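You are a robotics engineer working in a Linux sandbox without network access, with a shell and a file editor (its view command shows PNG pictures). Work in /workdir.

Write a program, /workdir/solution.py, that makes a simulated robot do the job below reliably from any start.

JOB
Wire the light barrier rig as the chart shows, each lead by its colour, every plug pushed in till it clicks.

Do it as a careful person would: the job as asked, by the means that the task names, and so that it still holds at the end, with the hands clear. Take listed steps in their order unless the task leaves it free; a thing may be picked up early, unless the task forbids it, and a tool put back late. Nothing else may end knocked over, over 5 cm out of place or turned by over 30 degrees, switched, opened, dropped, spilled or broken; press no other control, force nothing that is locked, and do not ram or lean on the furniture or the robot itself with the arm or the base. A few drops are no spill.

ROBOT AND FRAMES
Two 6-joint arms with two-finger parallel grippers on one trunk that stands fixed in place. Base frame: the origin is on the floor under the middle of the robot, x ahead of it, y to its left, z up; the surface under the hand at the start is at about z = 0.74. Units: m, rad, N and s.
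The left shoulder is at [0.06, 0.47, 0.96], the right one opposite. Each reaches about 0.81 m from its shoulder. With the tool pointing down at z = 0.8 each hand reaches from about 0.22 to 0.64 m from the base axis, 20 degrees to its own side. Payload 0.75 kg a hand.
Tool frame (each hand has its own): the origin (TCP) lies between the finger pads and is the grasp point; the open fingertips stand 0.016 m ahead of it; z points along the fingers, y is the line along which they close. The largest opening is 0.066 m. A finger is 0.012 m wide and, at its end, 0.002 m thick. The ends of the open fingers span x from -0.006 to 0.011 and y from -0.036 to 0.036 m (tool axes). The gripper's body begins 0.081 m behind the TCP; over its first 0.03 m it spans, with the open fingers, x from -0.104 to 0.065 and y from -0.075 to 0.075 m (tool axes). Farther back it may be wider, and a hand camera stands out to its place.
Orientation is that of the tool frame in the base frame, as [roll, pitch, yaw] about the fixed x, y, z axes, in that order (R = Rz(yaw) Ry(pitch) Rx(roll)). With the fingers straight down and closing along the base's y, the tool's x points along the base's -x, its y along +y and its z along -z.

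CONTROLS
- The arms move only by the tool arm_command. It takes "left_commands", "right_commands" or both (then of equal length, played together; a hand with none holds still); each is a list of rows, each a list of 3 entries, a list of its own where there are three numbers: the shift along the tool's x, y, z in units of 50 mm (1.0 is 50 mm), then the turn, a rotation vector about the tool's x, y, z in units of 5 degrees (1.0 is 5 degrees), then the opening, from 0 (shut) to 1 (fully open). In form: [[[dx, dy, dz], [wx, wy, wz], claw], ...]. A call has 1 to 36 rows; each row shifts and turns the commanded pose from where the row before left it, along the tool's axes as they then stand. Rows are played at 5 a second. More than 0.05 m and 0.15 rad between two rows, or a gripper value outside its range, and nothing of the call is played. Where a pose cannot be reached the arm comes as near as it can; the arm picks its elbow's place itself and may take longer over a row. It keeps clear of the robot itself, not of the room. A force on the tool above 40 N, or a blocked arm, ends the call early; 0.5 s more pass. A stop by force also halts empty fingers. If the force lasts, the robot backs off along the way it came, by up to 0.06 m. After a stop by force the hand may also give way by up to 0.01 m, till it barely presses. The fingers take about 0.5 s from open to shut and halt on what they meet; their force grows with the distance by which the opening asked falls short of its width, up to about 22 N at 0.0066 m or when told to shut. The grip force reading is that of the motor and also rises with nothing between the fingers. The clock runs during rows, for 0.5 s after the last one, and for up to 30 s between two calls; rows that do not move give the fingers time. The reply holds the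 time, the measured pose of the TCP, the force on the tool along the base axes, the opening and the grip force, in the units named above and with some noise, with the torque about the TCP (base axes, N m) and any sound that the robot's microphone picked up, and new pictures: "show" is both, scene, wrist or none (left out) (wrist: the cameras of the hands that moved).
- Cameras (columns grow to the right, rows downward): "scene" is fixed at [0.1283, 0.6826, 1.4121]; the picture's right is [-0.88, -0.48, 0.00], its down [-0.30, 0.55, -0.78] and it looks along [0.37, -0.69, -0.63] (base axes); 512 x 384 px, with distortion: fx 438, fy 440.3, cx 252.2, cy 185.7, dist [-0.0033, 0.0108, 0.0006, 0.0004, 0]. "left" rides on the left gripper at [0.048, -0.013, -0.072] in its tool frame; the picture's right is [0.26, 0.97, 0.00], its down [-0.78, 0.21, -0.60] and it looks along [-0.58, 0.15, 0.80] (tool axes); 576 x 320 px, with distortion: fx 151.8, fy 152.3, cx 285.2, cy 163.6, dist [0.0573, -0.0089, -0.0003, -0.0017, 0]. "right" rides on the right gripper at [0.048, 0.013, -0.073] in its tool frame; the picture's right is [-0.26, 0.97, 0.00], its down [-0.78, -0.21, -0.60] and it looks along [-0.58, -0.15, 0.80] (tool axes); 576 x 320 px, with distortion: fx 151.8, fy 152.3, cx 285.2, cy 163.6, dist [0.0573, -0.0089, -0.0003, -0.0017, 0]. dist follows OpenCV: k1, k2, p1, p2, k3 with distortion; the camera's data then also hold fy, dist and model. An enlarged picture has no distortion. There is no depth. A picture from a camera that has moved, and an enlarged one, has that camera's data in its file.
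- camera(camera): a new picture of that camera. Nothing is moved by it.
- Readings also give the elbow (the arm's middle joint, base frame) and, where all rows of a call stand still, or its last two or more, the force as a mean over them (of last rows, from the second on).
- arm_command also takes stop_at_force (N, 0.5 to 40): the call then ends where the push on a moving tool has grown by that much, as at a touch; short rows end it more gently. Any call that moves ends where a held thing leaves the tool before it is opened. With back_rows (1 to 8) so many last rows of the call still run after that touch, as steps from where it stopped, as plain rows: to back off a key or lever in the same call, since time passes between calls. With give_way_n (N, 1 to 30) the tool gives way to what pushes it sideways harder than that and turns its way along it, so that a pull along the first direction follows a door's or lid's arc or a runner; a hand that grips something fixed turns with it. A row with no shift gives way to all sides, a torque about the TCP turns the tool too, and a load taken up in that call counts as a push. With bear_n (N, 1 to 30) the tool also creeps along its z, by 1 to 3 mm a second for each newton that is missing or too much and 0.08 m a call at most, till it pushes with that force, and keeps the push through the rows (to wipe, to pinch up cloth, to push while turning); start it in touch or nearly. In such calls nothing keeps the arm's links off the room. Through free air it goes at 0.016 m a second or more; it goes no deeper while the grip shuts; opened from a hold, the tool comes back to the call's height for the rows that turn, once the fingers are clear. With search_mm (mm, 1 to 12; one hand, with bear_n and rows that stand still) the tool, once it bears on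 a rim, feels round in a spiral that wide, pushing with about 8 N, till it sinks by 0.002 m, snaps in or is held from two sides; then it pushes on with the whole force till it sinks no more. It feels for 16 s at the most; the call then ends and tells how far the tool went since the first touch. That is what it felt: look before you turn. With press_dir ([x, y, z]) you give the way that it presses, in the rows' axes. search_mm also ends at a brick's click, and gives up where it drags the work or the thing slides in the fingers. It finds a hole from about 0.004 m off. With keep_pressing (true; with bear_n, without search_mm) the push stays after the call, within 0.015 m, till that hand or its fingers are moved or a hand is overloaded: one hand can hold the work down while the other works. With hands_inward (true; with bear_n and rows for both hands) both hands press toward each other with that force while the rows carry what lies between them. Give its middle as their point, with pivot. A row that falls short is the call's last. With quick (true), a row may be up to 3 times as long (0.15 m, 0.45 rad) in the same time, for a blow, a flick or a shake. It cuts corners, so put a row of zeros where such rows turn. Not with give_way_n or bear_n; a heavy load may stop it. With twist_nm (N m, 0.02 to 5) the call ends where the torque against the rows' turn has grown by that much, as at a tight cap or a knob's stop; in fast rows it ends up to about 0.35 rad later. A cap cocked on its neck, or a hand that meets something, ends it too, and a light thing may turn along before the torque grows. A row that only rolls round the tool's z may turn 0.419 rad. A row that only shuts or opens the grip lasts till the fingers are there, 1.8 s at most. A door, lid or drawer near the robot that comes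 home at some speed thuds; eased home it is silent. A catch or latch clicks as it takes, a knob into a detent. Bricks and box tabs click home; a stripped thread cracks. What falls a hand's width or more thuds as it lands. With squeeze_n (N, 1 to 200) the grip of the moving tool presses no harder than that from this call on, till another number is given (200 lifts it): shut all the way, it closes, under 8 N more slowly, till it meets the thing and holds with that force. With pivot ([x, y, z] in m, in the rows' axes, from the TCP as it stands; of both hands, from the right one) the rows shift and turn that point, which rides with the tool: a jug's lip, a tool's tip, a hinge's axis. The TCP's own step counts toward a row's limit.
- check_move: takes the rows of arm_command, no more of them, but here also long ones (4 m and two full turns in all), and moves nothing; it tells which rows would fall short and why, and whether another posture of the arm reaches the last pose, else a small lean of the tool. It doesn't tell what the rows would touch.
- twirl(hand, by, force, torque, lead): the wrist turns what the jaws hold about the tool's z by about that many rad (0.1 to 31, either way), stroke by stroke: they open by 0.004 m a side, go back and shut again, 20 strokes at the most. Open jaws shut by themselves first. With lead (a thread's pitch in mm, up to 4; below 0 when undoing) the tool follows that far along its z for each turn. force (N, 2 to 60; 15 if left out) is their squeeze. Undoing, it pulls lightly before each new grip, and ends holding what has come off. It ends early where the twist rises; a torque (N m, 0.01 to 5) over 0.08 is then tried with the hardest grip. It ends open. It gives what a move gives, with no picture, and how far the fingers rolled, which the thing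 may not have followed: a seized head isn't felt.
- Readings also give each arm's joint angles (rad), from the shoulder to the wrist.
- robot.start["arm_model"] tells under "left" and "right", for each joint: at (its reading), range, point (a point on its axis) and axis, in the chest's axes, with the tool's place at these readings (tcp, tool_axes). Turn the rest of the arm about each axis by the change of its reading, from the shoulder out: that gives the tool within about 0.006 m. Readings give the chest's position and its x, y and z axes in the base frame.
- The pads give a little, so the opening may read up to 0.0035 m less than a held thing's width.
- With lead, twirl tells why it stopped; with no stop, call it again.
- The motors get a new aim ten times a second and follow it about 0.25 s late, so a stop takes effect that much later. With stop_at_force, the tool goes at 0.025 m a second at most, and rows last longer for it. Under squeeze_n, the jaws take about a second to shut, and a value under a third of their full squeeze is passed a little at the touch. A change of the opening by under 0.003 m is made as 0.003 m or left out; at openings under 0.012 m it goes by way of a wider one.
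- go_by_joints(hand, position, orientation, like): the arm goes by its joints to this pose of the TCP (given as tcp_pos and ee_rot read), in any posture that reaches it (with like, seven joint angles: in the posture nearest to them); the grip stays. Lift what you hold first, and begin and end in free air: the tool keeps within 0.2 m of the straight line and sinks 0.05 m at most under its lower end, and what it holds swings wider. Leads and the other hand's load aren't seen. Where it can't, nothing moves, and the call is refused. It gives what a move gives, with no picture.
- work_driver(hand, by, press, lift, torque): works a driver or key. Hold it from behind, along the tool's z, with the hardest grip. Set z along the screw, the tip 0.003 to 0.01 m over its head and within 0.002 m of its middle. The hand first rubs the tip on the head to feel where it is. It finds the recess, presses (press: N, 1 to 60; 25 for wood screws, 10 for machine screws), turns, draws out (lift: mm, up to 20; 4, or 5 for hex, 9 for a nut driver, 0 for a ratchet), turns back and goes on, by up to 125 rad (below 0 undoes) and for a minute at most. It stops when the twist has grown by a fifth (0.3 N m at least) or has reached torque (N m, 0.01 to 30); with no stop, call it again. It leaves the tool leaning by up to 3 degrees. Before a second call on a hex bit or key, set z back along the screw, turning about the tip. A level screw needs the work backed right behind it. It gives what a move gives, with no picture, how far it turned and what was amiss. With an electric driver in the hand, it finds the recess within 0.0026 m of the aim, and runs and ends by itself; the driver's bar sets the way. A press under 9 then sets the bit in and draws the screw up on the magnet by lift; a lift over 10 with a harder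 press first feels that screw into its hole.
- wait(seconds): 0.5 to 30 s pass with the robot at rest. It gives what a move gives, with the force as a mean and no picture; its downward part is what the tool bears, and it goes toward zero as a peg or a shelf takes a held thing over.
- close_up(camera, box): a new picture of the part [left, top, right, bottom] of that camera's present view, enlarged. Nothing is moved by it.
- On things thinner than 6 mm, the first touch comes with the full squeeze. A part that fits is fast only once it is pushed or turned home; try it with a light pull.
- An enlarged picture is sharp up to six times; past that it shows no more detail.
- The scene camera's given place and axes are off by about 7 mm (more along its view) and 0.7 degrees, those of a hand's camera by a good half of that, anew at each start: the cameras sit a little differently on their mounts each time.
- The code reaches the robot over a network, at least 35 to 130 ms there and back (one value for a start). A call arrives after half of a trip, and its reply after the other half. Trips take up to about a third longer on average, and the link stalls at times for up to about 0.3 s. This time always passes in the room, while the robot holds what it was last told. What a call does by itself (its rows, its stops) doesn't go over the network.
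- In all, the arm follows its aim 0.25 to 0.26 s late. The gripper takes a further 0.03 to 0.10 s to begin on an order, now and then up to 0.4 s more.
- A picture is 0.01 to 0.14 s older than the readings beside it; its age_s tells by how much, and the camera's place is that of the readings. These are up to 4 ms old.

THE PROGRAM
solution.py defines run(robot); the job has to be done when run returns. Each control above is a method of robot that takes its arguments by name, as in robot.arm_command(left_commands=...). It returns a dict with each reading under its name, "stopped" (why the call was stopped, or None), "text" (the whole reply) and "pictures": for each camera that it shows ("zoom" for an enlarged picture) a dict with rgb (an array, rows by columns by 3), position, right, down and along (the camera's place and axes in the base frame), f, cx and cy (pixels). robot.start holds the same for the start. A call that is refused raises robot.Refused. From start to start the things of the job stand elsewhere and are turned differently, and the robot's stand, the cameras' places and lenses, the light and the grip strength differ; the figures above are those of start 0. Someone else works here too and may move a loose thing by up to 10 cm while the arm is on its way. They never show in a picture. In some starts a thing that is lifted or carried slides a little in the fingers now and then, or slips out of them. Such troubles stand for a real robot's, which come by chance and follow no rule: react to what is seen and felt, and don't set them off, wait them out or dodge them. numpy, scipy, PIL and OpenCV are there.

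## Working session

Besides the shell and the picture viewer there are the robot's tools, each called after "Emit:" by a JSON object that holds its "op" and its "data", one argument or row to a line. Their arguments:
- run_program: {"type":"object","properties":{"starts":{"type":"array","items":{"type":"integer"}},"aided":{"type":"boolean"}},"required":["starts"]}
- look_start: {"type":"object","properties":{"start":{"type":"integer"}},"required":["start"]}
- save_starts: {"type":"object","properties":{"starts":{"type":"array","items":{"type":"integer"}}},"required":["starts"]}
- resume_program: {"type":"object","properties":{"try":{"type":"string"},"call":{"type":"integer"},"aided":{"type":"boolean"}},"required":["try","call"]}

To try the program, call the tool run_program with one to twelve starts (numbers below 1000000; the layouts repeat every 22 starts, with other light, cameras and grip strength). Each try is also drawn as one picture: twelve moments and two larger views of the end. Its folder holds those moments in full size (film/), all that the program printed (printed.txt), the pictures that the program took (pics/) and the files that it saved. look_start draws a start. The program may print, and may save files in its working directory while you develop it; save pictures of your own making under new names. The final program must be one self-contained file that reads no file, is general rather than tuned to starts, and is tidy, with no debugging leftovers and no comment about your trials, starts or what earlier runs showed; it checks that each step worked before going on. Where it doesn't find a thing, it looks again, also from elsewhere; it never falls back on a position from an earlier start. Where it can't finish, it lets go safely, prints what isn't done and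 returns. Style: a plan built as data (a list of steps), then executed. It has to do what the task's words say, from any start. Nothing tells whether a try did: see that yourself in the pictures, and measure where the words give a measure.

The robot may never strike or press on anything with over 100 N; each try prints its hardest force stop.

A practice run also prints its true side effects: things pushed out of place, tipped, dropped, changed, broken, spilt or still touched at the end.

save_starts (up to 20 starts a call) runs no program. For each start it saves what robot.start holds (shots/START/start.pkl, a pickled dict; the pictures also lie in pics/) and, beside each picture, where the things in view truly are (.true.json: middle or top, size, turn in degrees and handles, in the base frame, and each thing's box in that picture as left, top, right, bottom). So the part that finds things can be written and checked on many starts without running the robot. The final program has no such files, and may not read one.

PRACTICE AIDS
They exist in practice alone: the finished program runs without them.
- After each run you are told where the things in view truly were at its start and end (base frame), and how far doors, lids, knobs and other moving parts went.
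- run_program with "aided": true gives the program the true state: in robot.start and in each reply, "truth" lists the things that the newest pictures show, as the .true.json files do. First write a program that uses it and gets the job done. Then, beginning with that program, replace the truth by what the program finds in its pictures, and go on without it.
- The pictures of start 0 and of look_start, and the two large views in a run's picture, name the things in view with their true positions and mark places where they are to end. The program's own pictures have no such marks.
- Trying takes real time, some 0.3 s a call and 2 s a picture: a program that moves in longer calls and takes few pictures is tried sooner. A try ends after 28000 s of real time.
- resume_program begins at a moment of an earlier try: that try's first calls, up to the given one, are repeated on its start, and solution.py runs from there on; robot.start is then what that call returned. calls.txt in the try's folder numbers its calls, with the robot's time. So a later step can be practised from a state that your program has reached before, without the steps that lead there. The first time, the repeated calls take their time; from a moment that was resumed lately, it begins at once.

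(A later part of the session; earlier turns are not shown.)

View /workdir/v/s0.png

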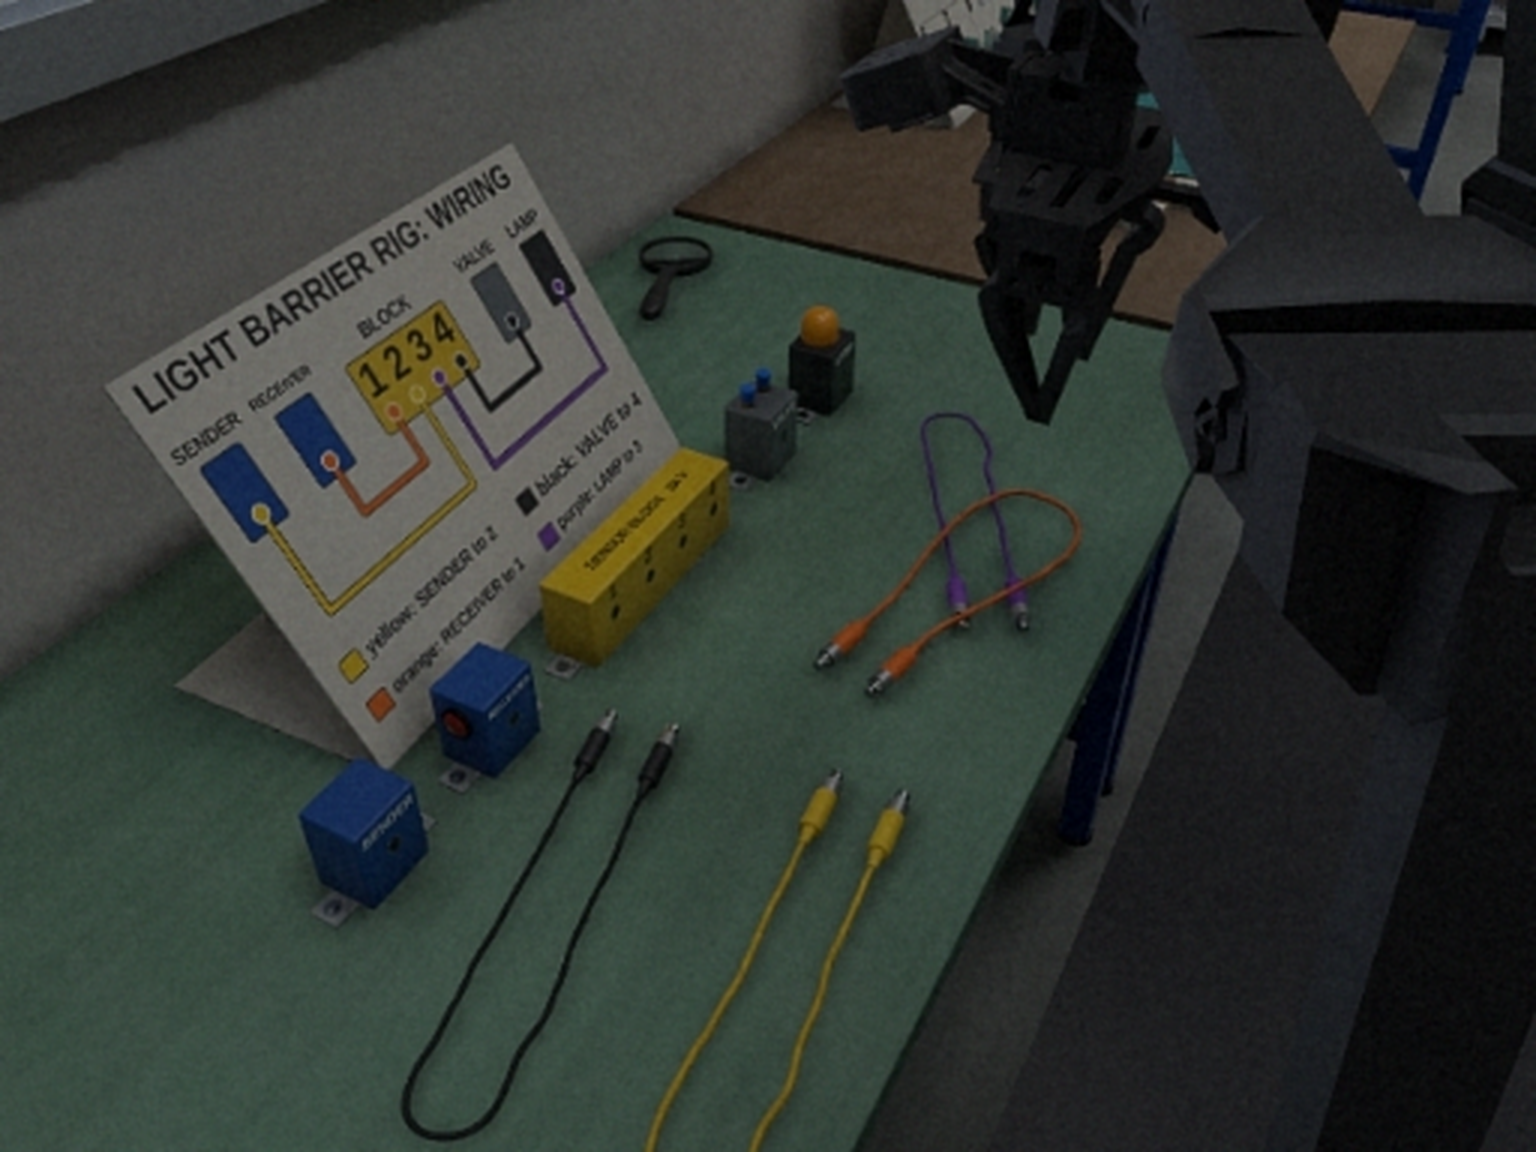

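View /workdir/v/scenes0.png

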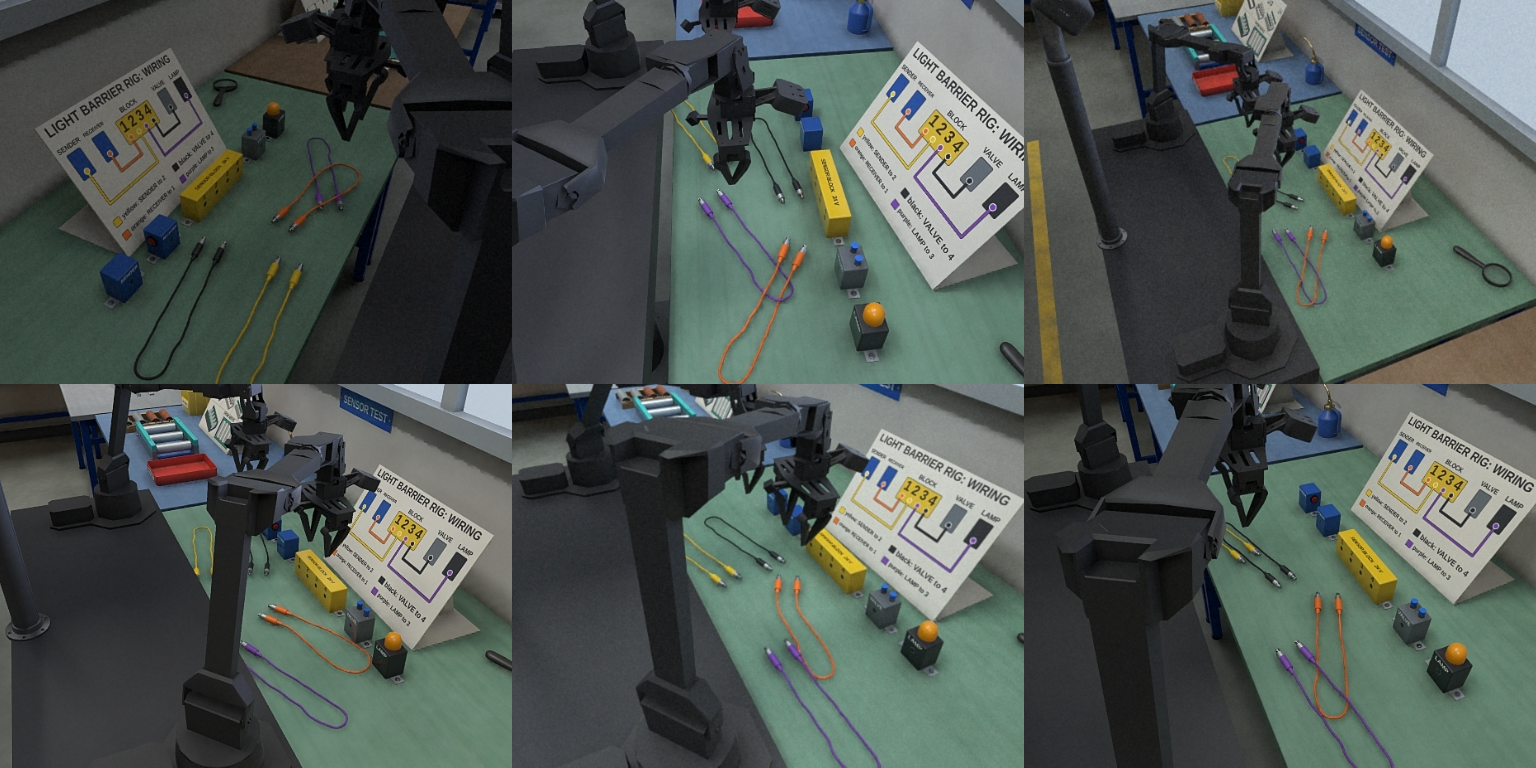

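View /workdir/v/scenes1.png

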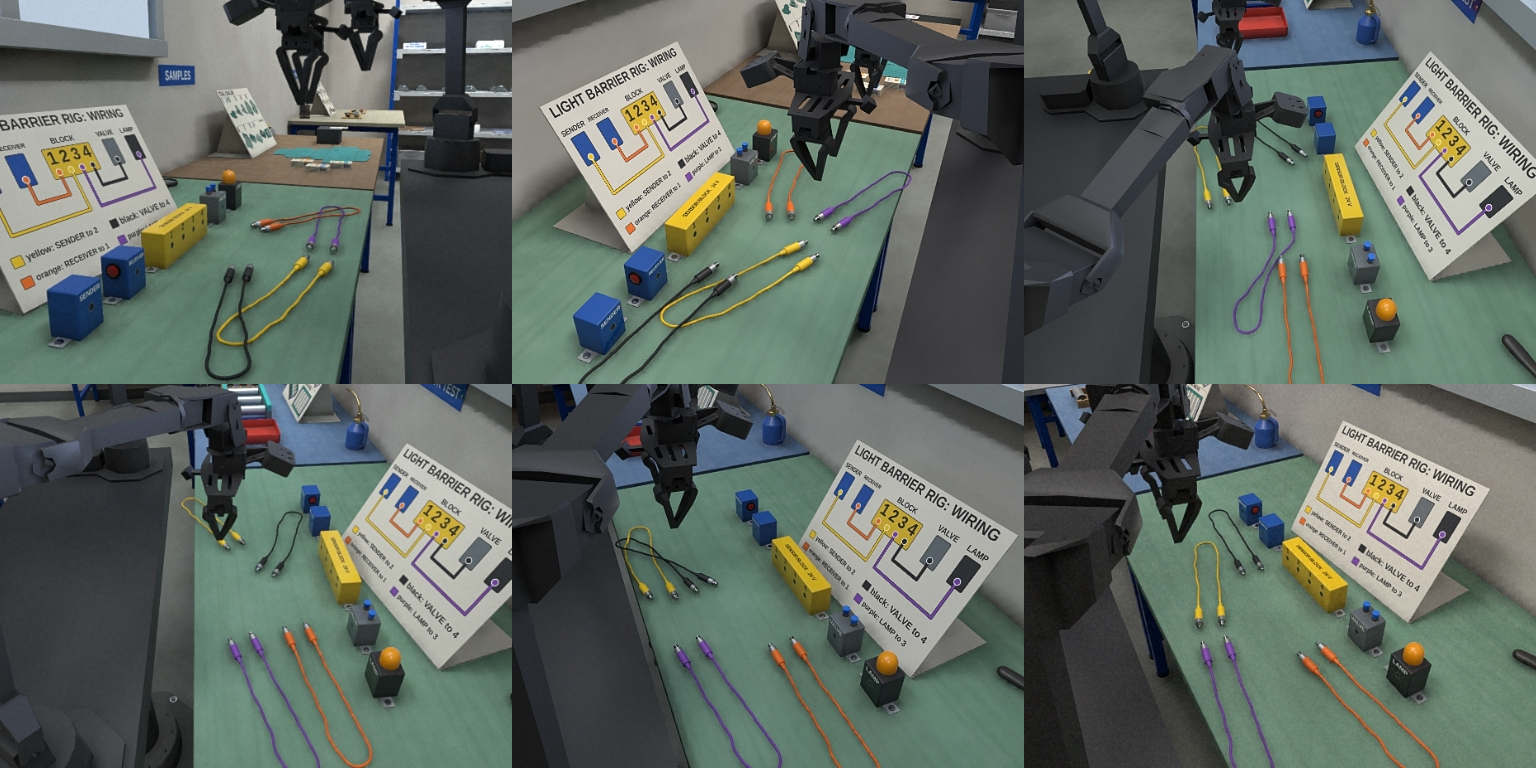

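View /workdir/v/scenes2.png

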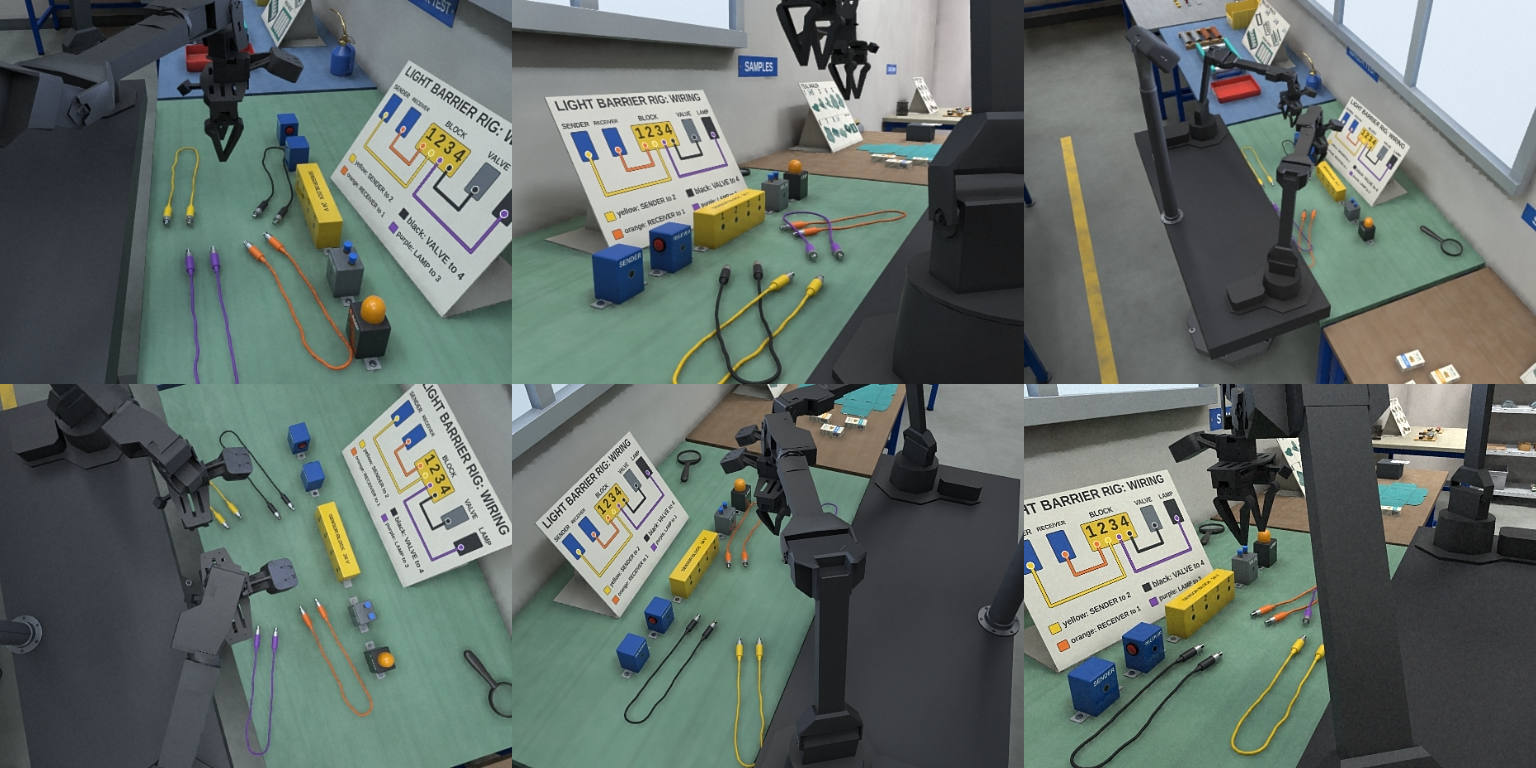

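View /workdir/v/scenes3.png

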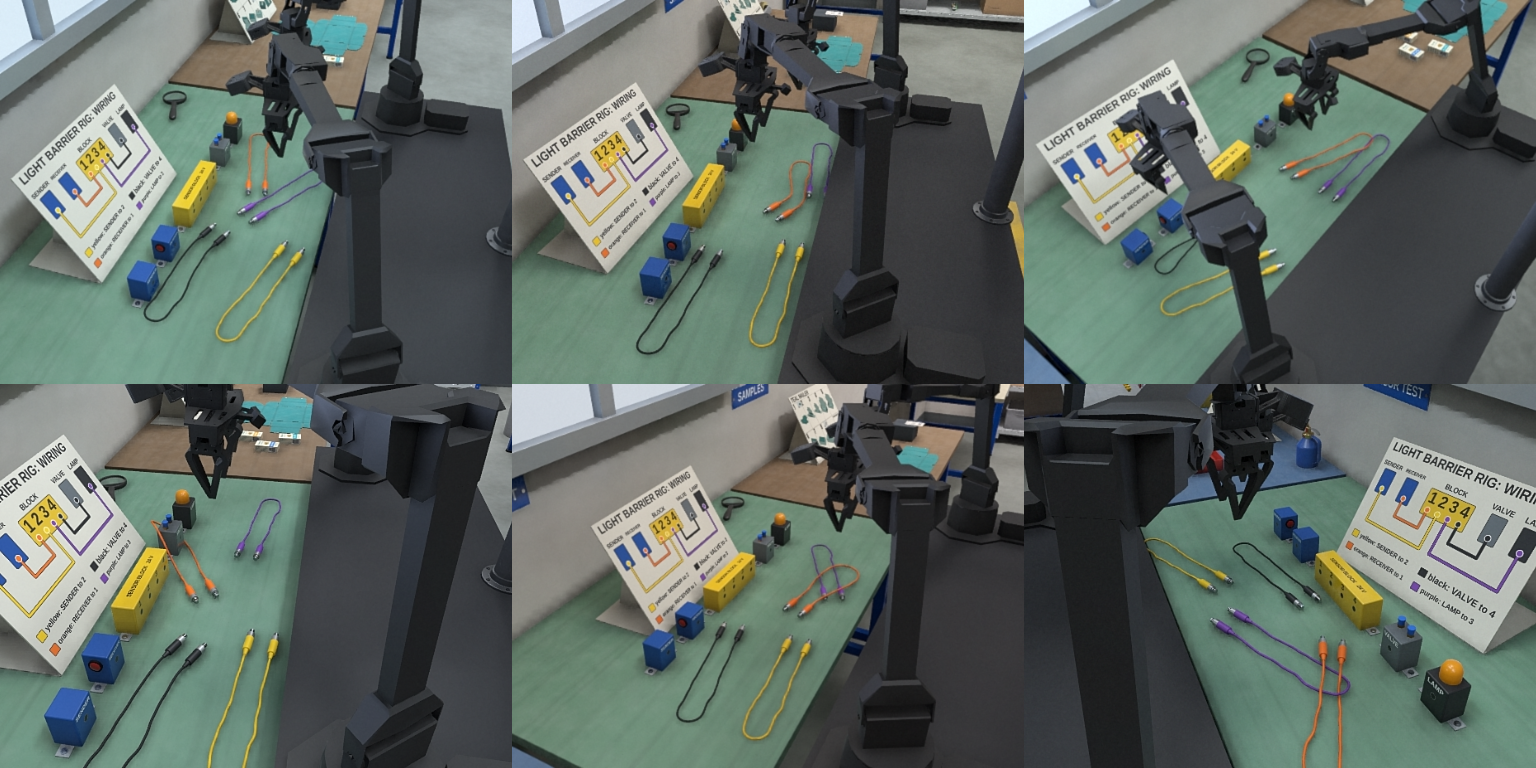

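```bash
cd /workdir; python3 -c "
import json,pickle
for s in range(26):
    T={}
    for c in ['scene','left','right']:
        for t in json.load(open(f'shots/{s}/pics/000_{c}.true.json'))['things']:
            T[(t['name'],tuple(t['centre']))]=t
    d=pickle.load(open(f'shots/{s}/start.pkl','rb'))
    print(s,d['left_tcp_pos'],d['right_tcp_pos'],d['chest position'],d['pictures']['left']['f'],d['pictures']['right']['f'],d['pictures']['left']['rgb'].shape, d['pictures']['scene']['position'])
    print('    ',' '.join(f\"{k[0][0]}({k[1][0]:.3f},{k[1][1]:.3f},{k[1][2]:.3f})\" for k in sorted(T) if 'lead' not in k[0]))
print(set(k[0] for k in T))
"; python3 -c "
import cv2,scipy,numpy;print(cv2.__version__,scipy.__version__,numpy.__version__)
import importlib
for m in ['torch','sklearn','matplotlib','mujoco','numba','skimage','jax']:
    try: importlib.import_module(m); print(m,'ok')
    except Exception as e: print(m,'no')
"; which gcc g++ cc
```

```text
0 [0.2605, 0.1259, 1.0936] [0.3372, -0.1031, 1.0049] [0.0, -0.0, 0.9601] 151.8 151.8 (320, 576, 3) [0.1283 0.6826 1.4121]
     b(0.477,0.169,0.747) b(0.522,0.179,0.747) o(0.373,0.012,0.747) o(0.418,0.004,0.747) p(0.320,-0.104,0.747) p(0.360,-0.082,0.747) y(0.316,0.149,0.747) y(0.362,0.153,0.747)
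1 [0.3252, 0.1384, 1.0246] [0.3345, -0.1098, 0.9965] [0.0, -0.0, 0.9601] 151.8 151.8 (320, 576, 3) [ 0.3157 -0.6507  1.5054]
     b(0.437,0.045,0.747) b(0.482,0.053,0.747) o(0.425,-0.113,0.748) o(0.452,-0.135,0.748) p(0.274,0.019,0.747) p(0.316,0.039,0.747) w(0.743,-0.010,0.873) y(0.284,0.167,0.747) y(0.327,0.185,0.747)
2 [0.2643, 0.1183, 1.0664] [0.2599, -0.1266, 1.0884] [0.0001, -0.0001, 0.9601] 151.8 151.8 (320, 576, 3) [-0.1639 -1.1625  1.933 ]
     b(0.369,0.019,0.747) b(0.405,0.047,0.747) o(0.380,-0.125,0.747) o(0.417,-0.154,0.747) p(0.276,-0.099,0.747) p(0.317,-0.111,0.747) y(0.266,0.087,0.747) y(0.312,0.091,0.747)
3 [0.3335, 0.117, 1.045] [0.3761, -0.1804, 1.0104] [0.0001, 0.0001, 0.9598] 151.8 151.8 (320, 576, 3) [-0.088  -0.9733  1.522 ]
     b(0.359,0.166,0.747) b(0.399,0.145,0.747) o(0.320,-0.064,0.747) o(0.357,-0.038,0.747) p(0.237,-0.143,0.747) w(0.668,-0.070,0.873) y(0.211,0.192,0.747) y(0.256,0.180,0.747)
4 [0.3508, 0.0243, 0.9752] [0.3482, -0.2302, 0.9982] [-0.0002, -0.0001, 0.9599] 151.8 151.8 (320, 576, 3) [ 0.0291 -0.7627  1.3992]
     b(0.385,-0.006,0.747) b(0.429,0.006,0.747) o(0.384,-0.093,0.747) o(0.424,-0.116,0.747) p(0.275,-0.291,0.747) p(0.321,-0.288,0.747) w(0.723,-0.130,0.873) y(0.258,-0.018,0.747) y(0.302,-0.005,0.747)
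5 [0.2677, 0.1089, 1.0873] [0.2718, -0.0965, 1.0765] [-0.0001, 0.0001, 0.9601] 151.8 151.8 (320, 576, 3) [ 0.1325 -0.6358  1.4302]
     b(0.377,0.065,0.747) b(0.421,0.079,0.747) o(0.446,-0.043,0.747) o(0.487,-0.062,0.747) p(0.318,-0.163,0.747) p(0.365,-0.157,0.747) y(0.324,0.178,0.747) y(0.368,0.192,0.747)
6 [0.3272, 0.1327, 1.0428] [0.2617, -0.1223, 1.091] [-0.0001, 0.0001, 0.96] 151.8 151.8 (320, 576, 3) [0.2044 0.8333 1.0721]
     b(0.422,0.100,0.747) b(0.449,0.112,0.747) o(0.442,-0.151,0.747) o(0.469,-0.175,0.747) p(0.299,-0.077,0.747) p(0.345,-0.077,0.747) y(0.300,0.043,0.747) y(0.344,0.031,0.747)
7 [0.33, 0.1246, 1.011] [0.3221, -0.1442, 1.0248] [-0.0, -0.0, 0.9603] 151.8 151.8 (320, 576, 3) [0.1632 0.7233 1.3551]
     b(0.470,0.155,0.748) b(0.515,0.141,0.747) o(0.445,-0.101,0.747) o(0.486,-0.082,0.747) p(0.333,-0.100,0.747) p(0.375,-0.117,0.747) y(0.362,0.043,0.747) y(0.397,0.011,0.747)
8 [0.3651, 0.3252, 1.0323] [0.3481, -0.054, 1.0209] [-0.0001, 0.0003, 0.96] 151.8 151.8 (320, 576, 3) [ 0.3532 -0.5281  1.5096]
     b(0.481,0.271,0.747) b(0.519,0.297,0.747) o(0.427,-0.061,0.747) o(0.473,-0.063,0.747) p(0.420,0.062,0.747) p(0.465,0.062,0.747) y(0.276,0.155,0.747) y(0.322,0.162,0.747)
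9 [0.3152, 0.1607, 1.0853] [0.3238, -0.1404, 1.0039] [-0.0, 0.0001, 0.96] 151.8 151.8 (320, 576, 3) [ 0.3071 -0.7344  1.381 ]
     b(0.415,0.067,0.747) b(0.453,0.042,0.747) o(0.441,-0.181,0.747) o(0.486,-0.173,0.747) p(0.329,-0.201,0.747) p(0.373,-0.189,0.747) y(0.324,0.163,0.747) y(0.365,0.183,0.747)
10 [0.3314, 0.1215, 1.048] [0.265, -0.1154, 1.072] [-0.0, -0.0001, 0.96] 151.8 151.8 (320, 576, 3) [ 0.1482 -0.691   1.405 ]
     b(0.315,0.096,0.747) b(0.353,0.102,0.747) o(0.407,-0.167,0.747) o(0.453,-0.166,0.747) p(0.244,-0.100,0.747) p(0.289,-0.093,0.747) y(0.219,0.114,0.747) y(0.272,0.094,0.747)
11 [0.2651, 0.116, 1.0755] [0.2679, -0.1078, 1.0702] [0.0, 0.0001, 0.9601] 151.8 151.8 (320, 576, 3) [ 0.1302 -0.6642  1.4162]
     b(0.470,0.140,0.747) b(0.515,0.135,0.747) o(0.458,-0.189,0.747) o(0.504,-0.184,0.747) p(0.299,-0.077,0.747) p(0.344,-0.085,0.747) y(0.324,0.026,0.747) y(0.368,0.011,0.747)
12 [0.3135, 0.1627, 1.1013] [0.3475, -0.0576, 0.9967] [0.0003, -0.0001, 0.9599] 151.8 151.8 (320, 576, 3) [ 0.3101 -0.6941  1.363 ]
     b(0.431,0.091,0.747) b(0.468,0.064,0.747) o(0.401,-0.040,0.747) o(0.441,-0.019,0.747) p(0.279,-0.052,0.747) p(0.325,-0.050,0.747) w(0.737,-0.002,0.873) y(0.238,0.093,0.747) y(0.284,0.088,0.747)
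13 [0.314, 0.163, 1.0697] [0.3726, -0.1869, 1.0079] [-0.0001, -0.0001, 0.96] 151.8 151.8 (320, 576, 3) [0.0539 0.8226 1.0533]
     b(0.398,0.174,0.747) b(0.435,0.211,0.747) o(0.401,-0.038,0.747) o(0.439,-0.063,0.747) p(0.316,0.033,0.747) p(0.355,0.056,0.747) w(0.710,0.013,0.873) y(0.298,0.187,0.747) y(0.348,0.195,0.748)
14 [0.3712, 0.1904, 1.0103] [0.3296, -0.125, 1.0552] [0.0, 0.0, 0.96] 151.8 151.8 (320, 576, 3) [-0.3763 -1.4683  2.2681]
     b(0.392,0.122,0.747) b(0.435,0.109,0.747) o(0.309,-0.111,0.748) o(0.349,-0.118,0.747) p(0.218,-0.019,0.747) p(0.262,-0.019,0.747) w(0.671,0.047,0.873) y(0.215,0.140,0.747) y(0.262,0.139,0.747)
15 [0.2704, 0.1022, 1.057] [0.2725, -0.0948, 1.0574] [0.0001, -0.0002, 0.9599] 151.8 151.8 (320, 576, 3) [ 0.2963 -0.2037  1.7501]
     b(0.463,0.152,0.747) b(0.507,0.167,0.747) o(0.454,-0.153,0.747) o(0.499,-0.146,0.747) p(0.317,-0.167,0.747) p(0.360,-0.185,0.747) y(0.317,0.167,0.747) y(0.360,0.185,0.747)
16 [0.2697, 0.104, 1.0705] [0.3361, -0.1053, 0.9985] [-0.0001, -0.0, 0.96] 151.8 151.8 (320, 576, 3) [0.0028 0.8812 1.7045]
     b(0.419,0.189,0.747) b(0.465,0.184,0.747) o(0.436,-0.078,0.747) o(0.476,-0.058,0.747) p(0.285,-0.134,0.747) p(0.331,-0.139,0.747) y(0.285,0.197,0.747) y(0.328,0.215,0.747)
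17 [0.3463, 0.0648, 1.0055] [0.3013, -0.1852, 1.0987] [-0.0002, -0.0, 0.96] 151.8 151.8 (320, 576, 3) [0.0479 0.6717 1.2225]
     b(0.434,0.067,0.747) b(0.479,0.057,0.747) o(0.387,-0.128,0.747) o(0.427,-0.145,0.747) p(0.286,-0.164,0.747) p(0.332,-0.160,0.748) w(0.708,-0.033,0.873) y(0.262,-0.048,0.747) y(0.309,-0.048,0.747)
18 [0.2806, 0.0689, 1.0534] [0.3125, -0.1647, 1.0704] [0.0001, 0.0, 0.96] 151.8 151.8 (320, 576, 3) [0.0954 0.927  1.6383]
     b(0.430,0.081,0.747) b(0.472,0.065,0.747) o(0.378,-0.142,0.747) o(0.423,-0.131,0.747) p(0.363,-0.021,0.747) p(0.401,-0.045,0.747) y(0.238,0.089,0.747) y(0.282,0.076,0.747)
19 [0.313, 0.1648, 1.0712] [0.273, -0.0951, 1.0748] [-0.0002, 0.0001, 0.9598] 151.8 151.8 (320, 576, 3) [0.077  1.0483 1.5491]
     b(0.394,0.214,0.747) b(0.440,0.209,0.747) o(0.275,0.012,0.747) o(0.314,-0.011,0.747) p(0.187,-0.114,0.747) p(0.233,-0.110,0.747) w(0.685,0.093,0.873) y(0.212,0.143,0.747) y(0.259,0.142,0.747)
20 [0.4389, 0.2952, 1.0283] [0.3406, -0.0885, 0.9763] [-0.0, 0.0001, 0.96] 151.8 151.8 (320, 576, 3) [-0.1667  0.7276  1.8421]
     b(0.380,0.140,0.747) b(0.419,0.112,0.747) o(0.373,-0.084,0.747) o(0.418,-0.089,0.747) p(0.245,-0.090,0.747) p(0.291,-0.092,0.747) w(0.713,0.196,0.873) y(0.246,0.207,0.747) y(0.288,0.188,0.747)
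21 [0.301, 0.1857, 1.0871] [0.3385, -0.0981, 1.0114] [0.0001, -0.0002, 0.9599] 151.8 151.8 (320, 576, 3) [0.1542 0.7759 1.3719]
     b(0.347,0.200,0.747) b(0.389,0.182,0.747) o(0.361,0.003,0.747) o(0.398,0.029,0.747) p(0.283,-0.147,0.747) p(0.328,-0.151,0.747) w(0.656,0.068,0.873) y(0.211,0.154,0.747) y(0.257,0.151,0.747)
22 [0.2672, 0.1111, 1.0674] [0.27, -0.1024, 1.0636] [-0.0, -0.0, 0.96] 151.8 151.8 (320, 576, 3) [1.5000e-03 1.0122e+00 1.5032e+00]
     b(0.477,0.169,0.747) b(0.522,0.179,0.747) o(0.373,0.012,0.747) o(0.418,0.004,0.747) p(0.320,-0.104,0.747) p(0.360,-0.082,0.747) y(0.316,0.149,0.747) y(0.362,0.153,0.747)
23 [0.3873, 0.1545, 0.9766] [0.265, -0.1147, 1.0724] [0.0002, 0.0001, 0.9599] 151.8 151.8 (320, 576, 3) [ 0.0842 -0.7108  1.3494]
     b(0.437,0.045,0.747) b(0.482,0.053,0.747) o(0.425,-0.113,0.748) o(0.452,-0.135,0.748) p(0.274,0.019,0.747) p(0.316,0.039,0.747) w(0.743,-0.010,0.873) y(0.285,0.167,0.747) y(0.327,0.185,0.747)
24 [0.3312, 0.1231, 1.0534] [0.2695, -0.1036, 1.0786] [0.0, -0.0001, 0.9598] 151.8 151.8 (320, 576, 3) [ 0.017  -0.725   1.8514]
     b(0.369,0.019,0.747) b(0.405,0.047,0.747) o(0.380,-0.125,0.747) o(0.417,-0.154,0.747) p(0.276,-0.099,0.747) p(0.317,-0.111,0.747) w(0.680,0.010,0.873) y(0.266,0.087,0.747) y(0.312,0.091,0.747)
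25 [0.3282, 0.1311, 1.0533] [0.3324, -0.1169, 1.0258] [-0.0, -0.0, 0.96] 151.8 151.8 (320, 576, 3) [-0.3369 -1.4655  2.3006]
     b(0.359,0.166,0.747) b(0.399,0.145,0.747) o(0.320,-0.064,0.747) o(0.357,-0.038,0.747) p(0.237,-0.143,0.747) w(0.668,-0.070,0.873) y(0.211,0.192,0.747) y(0.256,0.180,0.747)
{'orange plug', 'purple lead', 'purple plug', 'yellow lead', 'black plug', 'black lead', 'wiring chart', 'orange lead', 'yellow plug'}
4.12.0 1.16.1 2.3.5
torch no
sklearn no
matplotlib no
mujoco ok
numba no
skimage no
jax nowhich: no gcc in (/usr/local/sbin:/usr/local/bin:/usr/sbin:/usr/bin:/sbin:/bin)
which: no g++ in (/usr/local/sbin:/usr/local/bin:/usr/sbin:/usr/bin:/sbin:/bin)
which: no cc in (/usr/local/sbin:/usr/local/bin:/usr/sbin:/usr/bin:/sbin:/bin)
```

```bash
cd /workdir; grep -o '{"name": "wiring chart[^}]*}' shots/1/pics/*.json; cat > solution.py <<'EOF'
import numpy as np, pickle, time, os
from scipy.spatial.transform import Rotation as Rot
def pose(r,h): return np.array(r[h+'_tcp_pos']), Rot.from_euler('xyz',r[h+'_ee_rot']).as_matrix()
def rows_to(p0,R0,p1,R1,claw,step=0.03,turn=0.12):
    w=Rot.from_matrix(R0.T@R1).as_rotvec()
    n=int(max(1,np.ceil(np.linalg.norm(p1-p0)/step),np.ceil(np.linalg.norm(w)/turn)))
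    rows=[];R=R0
    for i in range(n):
        rows.append([list(map(float,R.T@(p1-p0)/n/0.05)),list(map(float,np.degrees(w/n)/5)),claw]); R=R@Rot.from_rotvec(w/n).as_matrix()
    return rows
DOWN=np.diag([-1.,1,-1])
def ori(yaw,pitch,roll=0):
    return Rot.from_euler('z',yaw,degrees=True).as_matrix()@Rot.from_euler('x',roll,degrees=True).as_matrix()@Rot.from_euler('y',-pitch,degrees=True).as_matrix()@DOWN
def run(robot):
    log=[]
    r=robot.start
    print(r.get('truth'))
    cmd={h:pose(r,h) for h in ('left','right')}
    def go(h,p,R,claw=1.0,show='none'):
        p=np.array(p); t=time.time()
        rows=rows_to(*cmd[h],p,R,claw)
        c=robot.check_move(**{h+'_commands':rows}); print('CHECK',c)
        r=robot.arm_command(**{h+'_commands':rows},show=show)
        cmd[h]=(p,R); q,Q=pose(r,h)
        print(h,'to',p,'err',np.round((q-p)*1000,1),np.round(np.degrees(Rot.from_matrix(Q@R.T).as_rotvec()),1),'dt',time.time()-t); print(r['text']); log.append(r)
        return r
    def zoom(c,box):
        t=time.time();z=robot.close_up(camera=c,box=box);log.append(z);print('zoom',time.time()-t,z['text'],{k:(v if k!='rgb' else v.shape) for k,v in z['pictures']['zoom'].items()}); return z
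    go('left',[0.38,0.2,0.85],ori(-90,20),show='both')
    zoom('left',[200,0,400,150])
    r=go('left',[0.45,0.12,0.83],ori(0,30),show='both')
    print(r.get('truth'))
    zoom('left',[150,50,350,200])
    zoom('left',[0,0,576,320])
    go('right',[0.45,-0.12,0.83],ori(0,30),show='both')
    zoom('right',[200,50,400,200])
    zoom('scene',[250,190,335,254])
    zoom('scene',[170,150,255,214])
    pickle.dump(log,open('log.pkl','wb'))
EOF
```

```text
shots/1/pics/000_left.true.json:{"name": "wiring chart", "centre": [0.743, -0.01, 0.873], "size": [0.42, 0.193, 0.265], "yaw": -79.0, "tilt": 0, "foot_top_z": [0.74, 1.005], "box": [116, 182, 275, 324]}
shots/1/pics/000_right.true.json:{"name": "wiring chart", "centre": [0.743, -0.01, 0.873], "size": [0.42, 0.193, 0.265], "yaw": -79.0, "tilt": 0, "foot_top_z": [0.74, 1.005], "box": [278, 180, 472, 332]}
shots/1/pics/000_scene.true.json:{"name": "wiring chart", "centre": [0.743, -0.01, 0.873], "size": [0.42, 0.193, 0.265], "yaw": -79.0, "tilt": 0, "foot_top_z": [0.74, 1.005], "box": [327, 41, 517, 291]}
```

Emit:
{"op": "run_program", "data": {
  "starts": [0],
  "aided": true
}}

```text
start 0: the program ran to its end; ended at 9 s after 12 calls; force stops 0; side effects: none; picture: runs/003_start0/film.png
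truly, at the start (base frame, m): yellow lead middle [0.324, 0.308, 0.743]; yellow plug middle [0.316, 0.149, 0.747], turned 178.0 degrees; yellow plug middle [0.362, 0.153, 0.747], turned 16.0 degrees; orange lead middle [0.36, -0.143, 0.748]; orange plug middle [0.373, 0.012, 0.747], turned 164.0 degrees; orange plug middle [0.418, 0.004, 0.747], turned -7.0 degrees; black lead middle [0.468, 0.329, 0.743]; black plug middle [0.477, 0.169, 0.747], turned 180.0 degrees; black plug middle [0.522, 0.179, 0.747], turned -176.0 degrees; purple lead middle [0.415, -0.232, 0.743]; purple plug middle [0.32, -0.104, 0.747], turned -158.0 degrees; purple plug middle [0.36, -0.082, 0.747], turned 36.0 degrees
truly, at the end (base frame, m): yellow lead middle [0.324, 0.308, 0.743]; yellow plug middle [0.316, 0.149, 0.747], turned 178.0 degrees; yellow plug middle [0.362, 0.153, 0.747], turned 16.0 degrees; orange lead middle [0.36, -0.143, 0.748]; orange plug middle [0.373, 0.012, 0.747], turned 164.0 degrees; orange plug middle [0.418, 0.004, 0.747], turned -7.0 degrees; black lead middle [0.468, 0.329, 0.743]; black plug middle [0.477, 0.169, 0.747], turned 180.0 degrees; black plug middle [0.522, 0.179, 0.747], turned -176.0 degrees; purple lead middle [0.415, -0.232, 0.743]; purple plug middle [0.32, -0.104, 0.747], turned -158.0 degrees; purple plug middle [0.36, -0.082, 0.747], turned 36.0 degrees; wiring chart middle [0.739, 0.058, 0.873], turned -88.0 degrees
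tilt': 90, 'foot_top_z': [0.74, 0.755]}, {'name': 'purple lead', 'centre': [0.415, -0.232, 0.743], 'corners': [[0.335, -0.131, 0.747], [0.451, -0.336, 0.742], [0.483, -0.32, 0.742], [0.375, -0.109, 0.747]], 'top_z': 0.747}, {'name': 'purple plug', 'centre': [0.32, -0.104, 0.747], 'size': [0.015, 0.015, 0.065], 'yaw': -158.0, 'tilt': 90, 'foot_top_z': [0.74, 0.755]}, {'name': 'purple plug', 'centre': [0.36, -0.082, 0.747], 'size': [0.015, 0.015, 0.065], 'yaw': 36.0, 'tilt': 90, 'foot_top_z': [0.74, 0.755]}, {'name': 'wiring chart', 'centre': [0.739, 0.058, 0.873], 'size': [0.42, 0.193, 0.265], 'yaw': -88.0, 'tilt': 0, 'foot_top_z': [0.74, 1.005]}], 'pictures': {}}
right to [ 0.45 -0.12  0.83] err [0.  2.6 6.9] [ 0.8  0.1 -0.3] dt 2.2156894207000732
clock: 9.2
left_tcp_pos: [0.4484, 0.1211, 0.8306]
left_ee_rot: [-3.137, 0.52, 3.14]
left_contact_force: [-7.2, 8.7, 2.3]
left_moment: [-0.31, -0.02, -0.09]
left_opening: 0.066
left_grasp_force: 0.1
left_joint angles: [0.876, 0.564, 0.0, 1.641, -0.637, 0.688, 1.323]
left_elbow: [0.195, 0.3079, 1.182]
right_tcp_pos: [0.45, -0.1174, 0.8369]
right_ee_rot: [3.126, 0.521, 3.129]
right_contact_force: [1.5, 1.4, 4.2]
right_moment: [-0.25, 0.15, -0.18]
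right_opening: 0.066
right_grasp_force: 0.0
right_joint angles: [0.878, 0.56, 0.0, 1.621, -0.623, 0.702, 1.318]
right_elbow: [0.1939, -0.3079, 1.1821]
right joints allow a turn about the tool's z of: [1.745, -4.363]
chest position: [0.0, -0.0, 0.9601]
chest axes: [[1.0, 0.0, 0.0], [0.0, 1.0, 0.0], [0.0, 0.0, 1.0]]
zoom 0.5760552883148193 2.19 times; it has an f, cx and cy of its own {'position': array([ 0.3725, -0.1057,  0.8755]), 'right': array([0.2234, 0.9645, 0.1411]), 'down': array([ 0.3717, -0.2181,  0.9023]), 'along': array([ 0.9011, -0.1492, -0.4073]), 'f': 332.1, 'cx': 256.9, 'cy': 240.8, 'age_s': 0.042, 'rgb': (320, 576, 3)}
zoom 0.6501944065093994 6.02 times; it has an f, cx and cy of its own {'position': array([0.1283, 0.6826, 1.4121]), 'right': array([-0.8796, -0.4758,  0.    ]), 'down': array([-0.2981,  0.5512, -0.7793]), 'along': array([ 0.3708, -0.6854, -0.6266]), 'f': 2637.4, 'cx': 13.3, 'cy': -25.5, 'age_s': 0.13, 'rgb': (384, 512, 3)}
zoom 0.5463693141937256 6.02 times; it has an f, cx and cy of its own {'position': array([0.1283, 0.6826, 1.4121]), 'right': array([-0.8796, -0.4758,  0.    ]), 'down': array([-0.2981,  0.5512, -0.7793]), 'along': array([ 0.3708, -0.6854, -0.6266]), 'f': 2637.4, 'cx': 495.0, 'cy': 214.3, 'age_s': 0.067, 'rgb': (384, 512, 3)}
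```

```bash
cd /workdir; ls -R runs; cut -c1-600 runs/003_start0/printed.txt | head -60; cat runs/003_start0/calls.txt | cut -c1-200
```

```text
runs:
003_start0

runs/003_start0:
calls.txt
film
film.png
log.pkl
pics
printed.txt
solution.py

runs/003_start0/film:
00_0s.png
01_0s.png
02_3s.png
03_3s.png
04_3s.png
05_7s.png
06_7s.png
07_9s.png
08_9s.png
09_9s.png
10_9s.png
11_9s.png

runs/003_start0/pics:
000_left.json
000_left.png
000_right.json
000_right.png
000_scene.json
000_scene.png
002_left.json
002_left.png
002_scene.json
002_scene.png
003_zoom.json
003_zoom.png
005_left.json
005_left.png
005_scene.json
005_scene.png
006_zoom.json
006_zoom.png
007_zoom.json
007_zoom.png
009_right.json
009_right.png
009_scene.json
009_scene.png
010_zoom.json
010_zoom.png
011_zoom.json
011_zoom.png
012_zoom.json
012_zoom.png
[{'name': 'yellow lead', 'centre': [0.324, 0.308, 0.743], 'corners': [[0.294, 0.416, 0.742], [0.313, 0.179, 0.747], [0.359, 0.184, 0.747], [0.328, 0.422, 0.742]], 'top_z': 0.747}, {'name': 'yellow plug', 'centre': [0.316, 0.149, 0.747], 'size': [0.015, 0.015, 0.065], 'yaw': 178.0, 'tilt': 90, 'foot_top_z': [0.74, 0.755]}, {'name': 'yellow plug', 'centre': [0.362, 0.153, 0.747], 'size': [0.015, 0.015, 0.065], 'yaw': 16.0, 'tilt': 90, 'foot_top_z': [0.74, 0.755]}, {'name': 'orange lead', 'centre': [0.36, -0.143, 0.748], 'corners': [[0.313, -0.23, 0.742], [0.368, -0.244, 0.745], [0.413, -0.026, 0
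CHECK {'stopped': None, 'text': 'every row is in reach', 'every row is in reach': '', 'truth': [{'name': 'yellow lead', 'centre': [0.324, 0.308, 0.743], 'corners': [[0.294, 0.416, 0.742], [0.313, 0.179, 0.747], [0.359, 0.184, 0.747], [0.328, 0.422, 0.742]], 'top_z': 0.747}, {'name': 'yellow plug', 'centre': [0.316, 0.149, 0.747], 'size': [0.015, 0.015, 0.065], 'yaw': 178.0, 'tilt': 90, 'foot_top_z': [0.74, 0.755]}, {'name': 'yellow plug', 'centre': [0.362, 0.153, 0.747], 'size': [0.015, 0.015, 0.065], 'yaw': 16.0, 'tilt': 90, 'foot_top_z': [0.74, 0.755]}, {'name': 'orange lead', 'centre': [0.3
left to [0.38 0.2  0.85] err [ 0.1 -3.1  5.7] [-0.5 -0.5 -0.2] dt 2.7223660945892334
clock: 3.5
left_tcp_pos: [0.3801, 0.1969, 0.8557]
left_ee_rot: [3.133, 0.358, 1.564]
left_contact_force: [1.9, -1.6, 4.9]
left_moment: [0.17, 0.27, -0.16]
left_opening: 0.066
left_grasp_force: 0.1
left_joint angles: [0.567, 0.293, 0.0, 1.951, 0.445, 0.745, -1.318]
left_elbow: [0.1811, 0.393, 1.23]
right_tcp_pos: [0.3372, -0.103, 1.0052]
right_ee_rot: [-3.129, -0.009, -3.138]
right_contact_force: [-2.4, -4.0, -2.9]
right_moment: [0.22, -0.16, 0.0]
right_opening: 0.066
right_grasp_force: 0.0
right_joint angles: [0.923, 0.368, 0.0, 1.25, 0.002, 1.541, 0.918]
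right_elbow: [0.1579, -0.3402, 1.2191]
left joints allow a turn about the tool's z of: [1.745, -4.363]
chest position: [0.0, -0.0, 0.9601]
chest axes: [[1.0, 0.0, 0.0], [0.0, 1.0, 0.0], [0.0, 0.0, 1.0]]
zoom 0.592965841293335 2.25 times; it has an f, cx and cy of its own {'position': array([0.3671, 0.2674, 0.9052]), 'right': array([ 0.9686,  0.2342, -0.0828]), 'down': array([ 0.1965, -0.5183,  0.8323]), 'along': array([ 0.152 , -0.8225, -0.5481]), 'f': 342.3, 'cx': 255.8, 'cy': 349.7, 'age_s': 0.046, 'rgb': (320, 576, 3)}
CHECK {'stopped': None, 'text': 'every row is in reach', 'every row is in reach': '', 'truth': [{'name': 'yellow lead', 'centre': [0.324, 0.308, 0.743], 'corners': [[0.294, 0.416, 0.742], [0.313, 0.179, 0.747], [0.359, 0.184, 0.747], [0.328, 0.422, 0.742]], 'top_z': 0.747}, {'name': 'yellow plug', 'centre': [0.316, 0.149, 0.747], 'size': [0.015, 0.015, 0.065], 'yaw': 178.0, 'tilt': 90, 'foot_top_z': [0.74, 0.755]}, {'name': 'yellow plug', 'centre': [0.362, 0.153, 0.747], 'size': [0.015, 0.015, 0.065], 'yaw': 16.0, 'tilt': 90, 'foot_top_z': [0.74, 0.755]}, {'name': 'orange lead', 'centre': [0.3
left to [0.45 0.12 0.83] err [-2.   1.3  0.5] [-0.3  0.3 -0.2] dt 2.9699206352233887
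clock: 7.0
left_tcp_pos: [0.448, 0.1213, 0.8305]
left_ee_rot: [-3.136, 0.519, -3.142]
left_contact_force: [-7.5, 9.3, 2.0]
left_moment: [-0.33, 0.01, -0.08]
left_opening: 0.066
left_grasp_force: 0.0
left_joint angles: [0.876, 0.564, 0.0, 1.642, -0.637, 0.686, 1.323]
left_elbow: [0.195, 0.3079, 1.182]
right_tcp_pos: [0.3372, -0.1029, 1.0053]
right_ee_rot: [-3.129, -0.009, -3.138]
right_contact_force: [-3.0, -3.3, -0.8]
right_moment: [0.19, -0.2, -0.01]
right_opening: 0.066
right_grasp_force: 0.0
right_joint angles: [0.923, 0.368, 0.0, 1.248, 0.002, 1.541, 0.918]
right_elbow: [0.1579, -0.3402, 1.2191]
left joints allow a turn about the tool's z of: [4.363, -1.745]
chest position: [0.0, -0.0, 0.9601]
chest axes: [[1.0, 0.0, 0.0], [0.0, 1.0, 0.0], [0.0, 0.0, 1.0]]
[{'name': 'yellow lead', 'centre': [0.324, 0.308, 0.743], 'corners': [[0.294, 0.416, 0.742], [0.313, 0.179, 0.747], [0.359, 0.184, 0.747], [0.328, 0.422, 0.742]], 'top_z': 0.747}, {'name': 'yellow plug', 'centre': [0.316, 0.149, 0.747], 'size': [0.015, 0.015, 0.065], 'yaw': 178.0, 'tilt': 90, 'foot_top_z': [0.74, 0.755]}, {'name': 'yellow plug', 'centre': [0.362, 0.153, 0.747], 'size': [0.015, 0.015, 0.065], 'yaw': 16.0, 'tilt': 90, 'foot_top_z': [0.74, 0.755]}, {'name': 'orange lead', 'centre': [0.36, -0.143, 0.748], 'corners': [[0.313, -0.23, 0.742], [0.368, -0.244, 0.745], [0.413, -0.026, 0
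zoom 0.5658385753631592 2.19 times; it has an f, cx and cy of its own {'position': array([0.3703, 0.1084, 0.8686]), 'right': array([-0.2176,  0.9672, -0.1309]), 'down': array([0.3786, 0.2074, 0.902 ]), 'along': array([ 0.8996,  0.1468, -0.4113]), 'f': 333.2, 'cx': 359.7, 'cy': 240.9, 'age_s': 0.023, 'rgb': (320, 576, 3)}
zoom 0.5484561920166016 1.05 times; it has an f, cx and cy of its own {'position': array([0.3703, 0.1084, 0.8686]), 'right': array([-0.2176,  0.9672, -0.1308]), 'down': array([0.3785, 0.2073, 0.9021]), 'along': array([ 0.8996,  0.1468, -0.4112]), 'f': 159.8, 'cx': 282.2, 'cy': 163.1, 'age_s': 0.026, 'rgb': (320, 576, 3)}
CHECK {'stopped': None, 'text': 'every row is in reach', 'every row is in reach': '', 'truth': [{'name': 'yellow lead', 'centre': [0.324, 0.308, 0.743], 'corners': [[0.294, 0.416, 0.742], [0.313, 0.179, 0.747], [0.359, 0.184, 0.747], [0.328, 0.422, 0.742]], 'top_z': 0.747}, {'name': 'yellow plug', 'centre': [0.316, 0.149, 0.747], 'size': [0.015, 0.015, 0.065], 'yaw': 178.0, 'tilt': 90, 'foot_top_z': [0.74, 0.755]}, {'name': 'yellow plug', 'centre': [0.362, 0.153, 0.747], 'size': [0.015, 0.015, 0.065], 'yaw': 16.0, 'tilt': 90, 'foot_top_z': [0.74, 0.755]}, {'name': 'orange lead', 'centre': [0.3
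right to [ 0.45 -0.12  0.83] err [0.  2.6 6.9] [ 0.8  0.1 -0.3] dt 2.2156894207000732
clock: 9.2
left_tcp_pos: [0.4484, 0.1211, 0.8306]
left_ee_rot: [-3.137, 0.52, 3.14]
left_contact_force: [-7.2, 8.7, 2.3]
left_moment: [-0.31, -0.02, -0.09]
left_opening: 0.066
left_grasp_force: 0.1
left_joint angles: [0.876, 0.564, 0.0, 1.641, -0.637, 0.688, 1.323]
left_elbow: [0.195, 0.3079, 1.182]
1 0.1 s check_move
2 3.5 s arm_command
3 3.5 s close_up
4 3.6 s check_move
5 7.0 s arm_command
6 7.1 s close_up
7 7.2 s close_up
8 7.2 s check_move
9 9.2 s arm_command
10 9.3 s close_up
11 9.4 s close_up
12 9.4 s close_up
```

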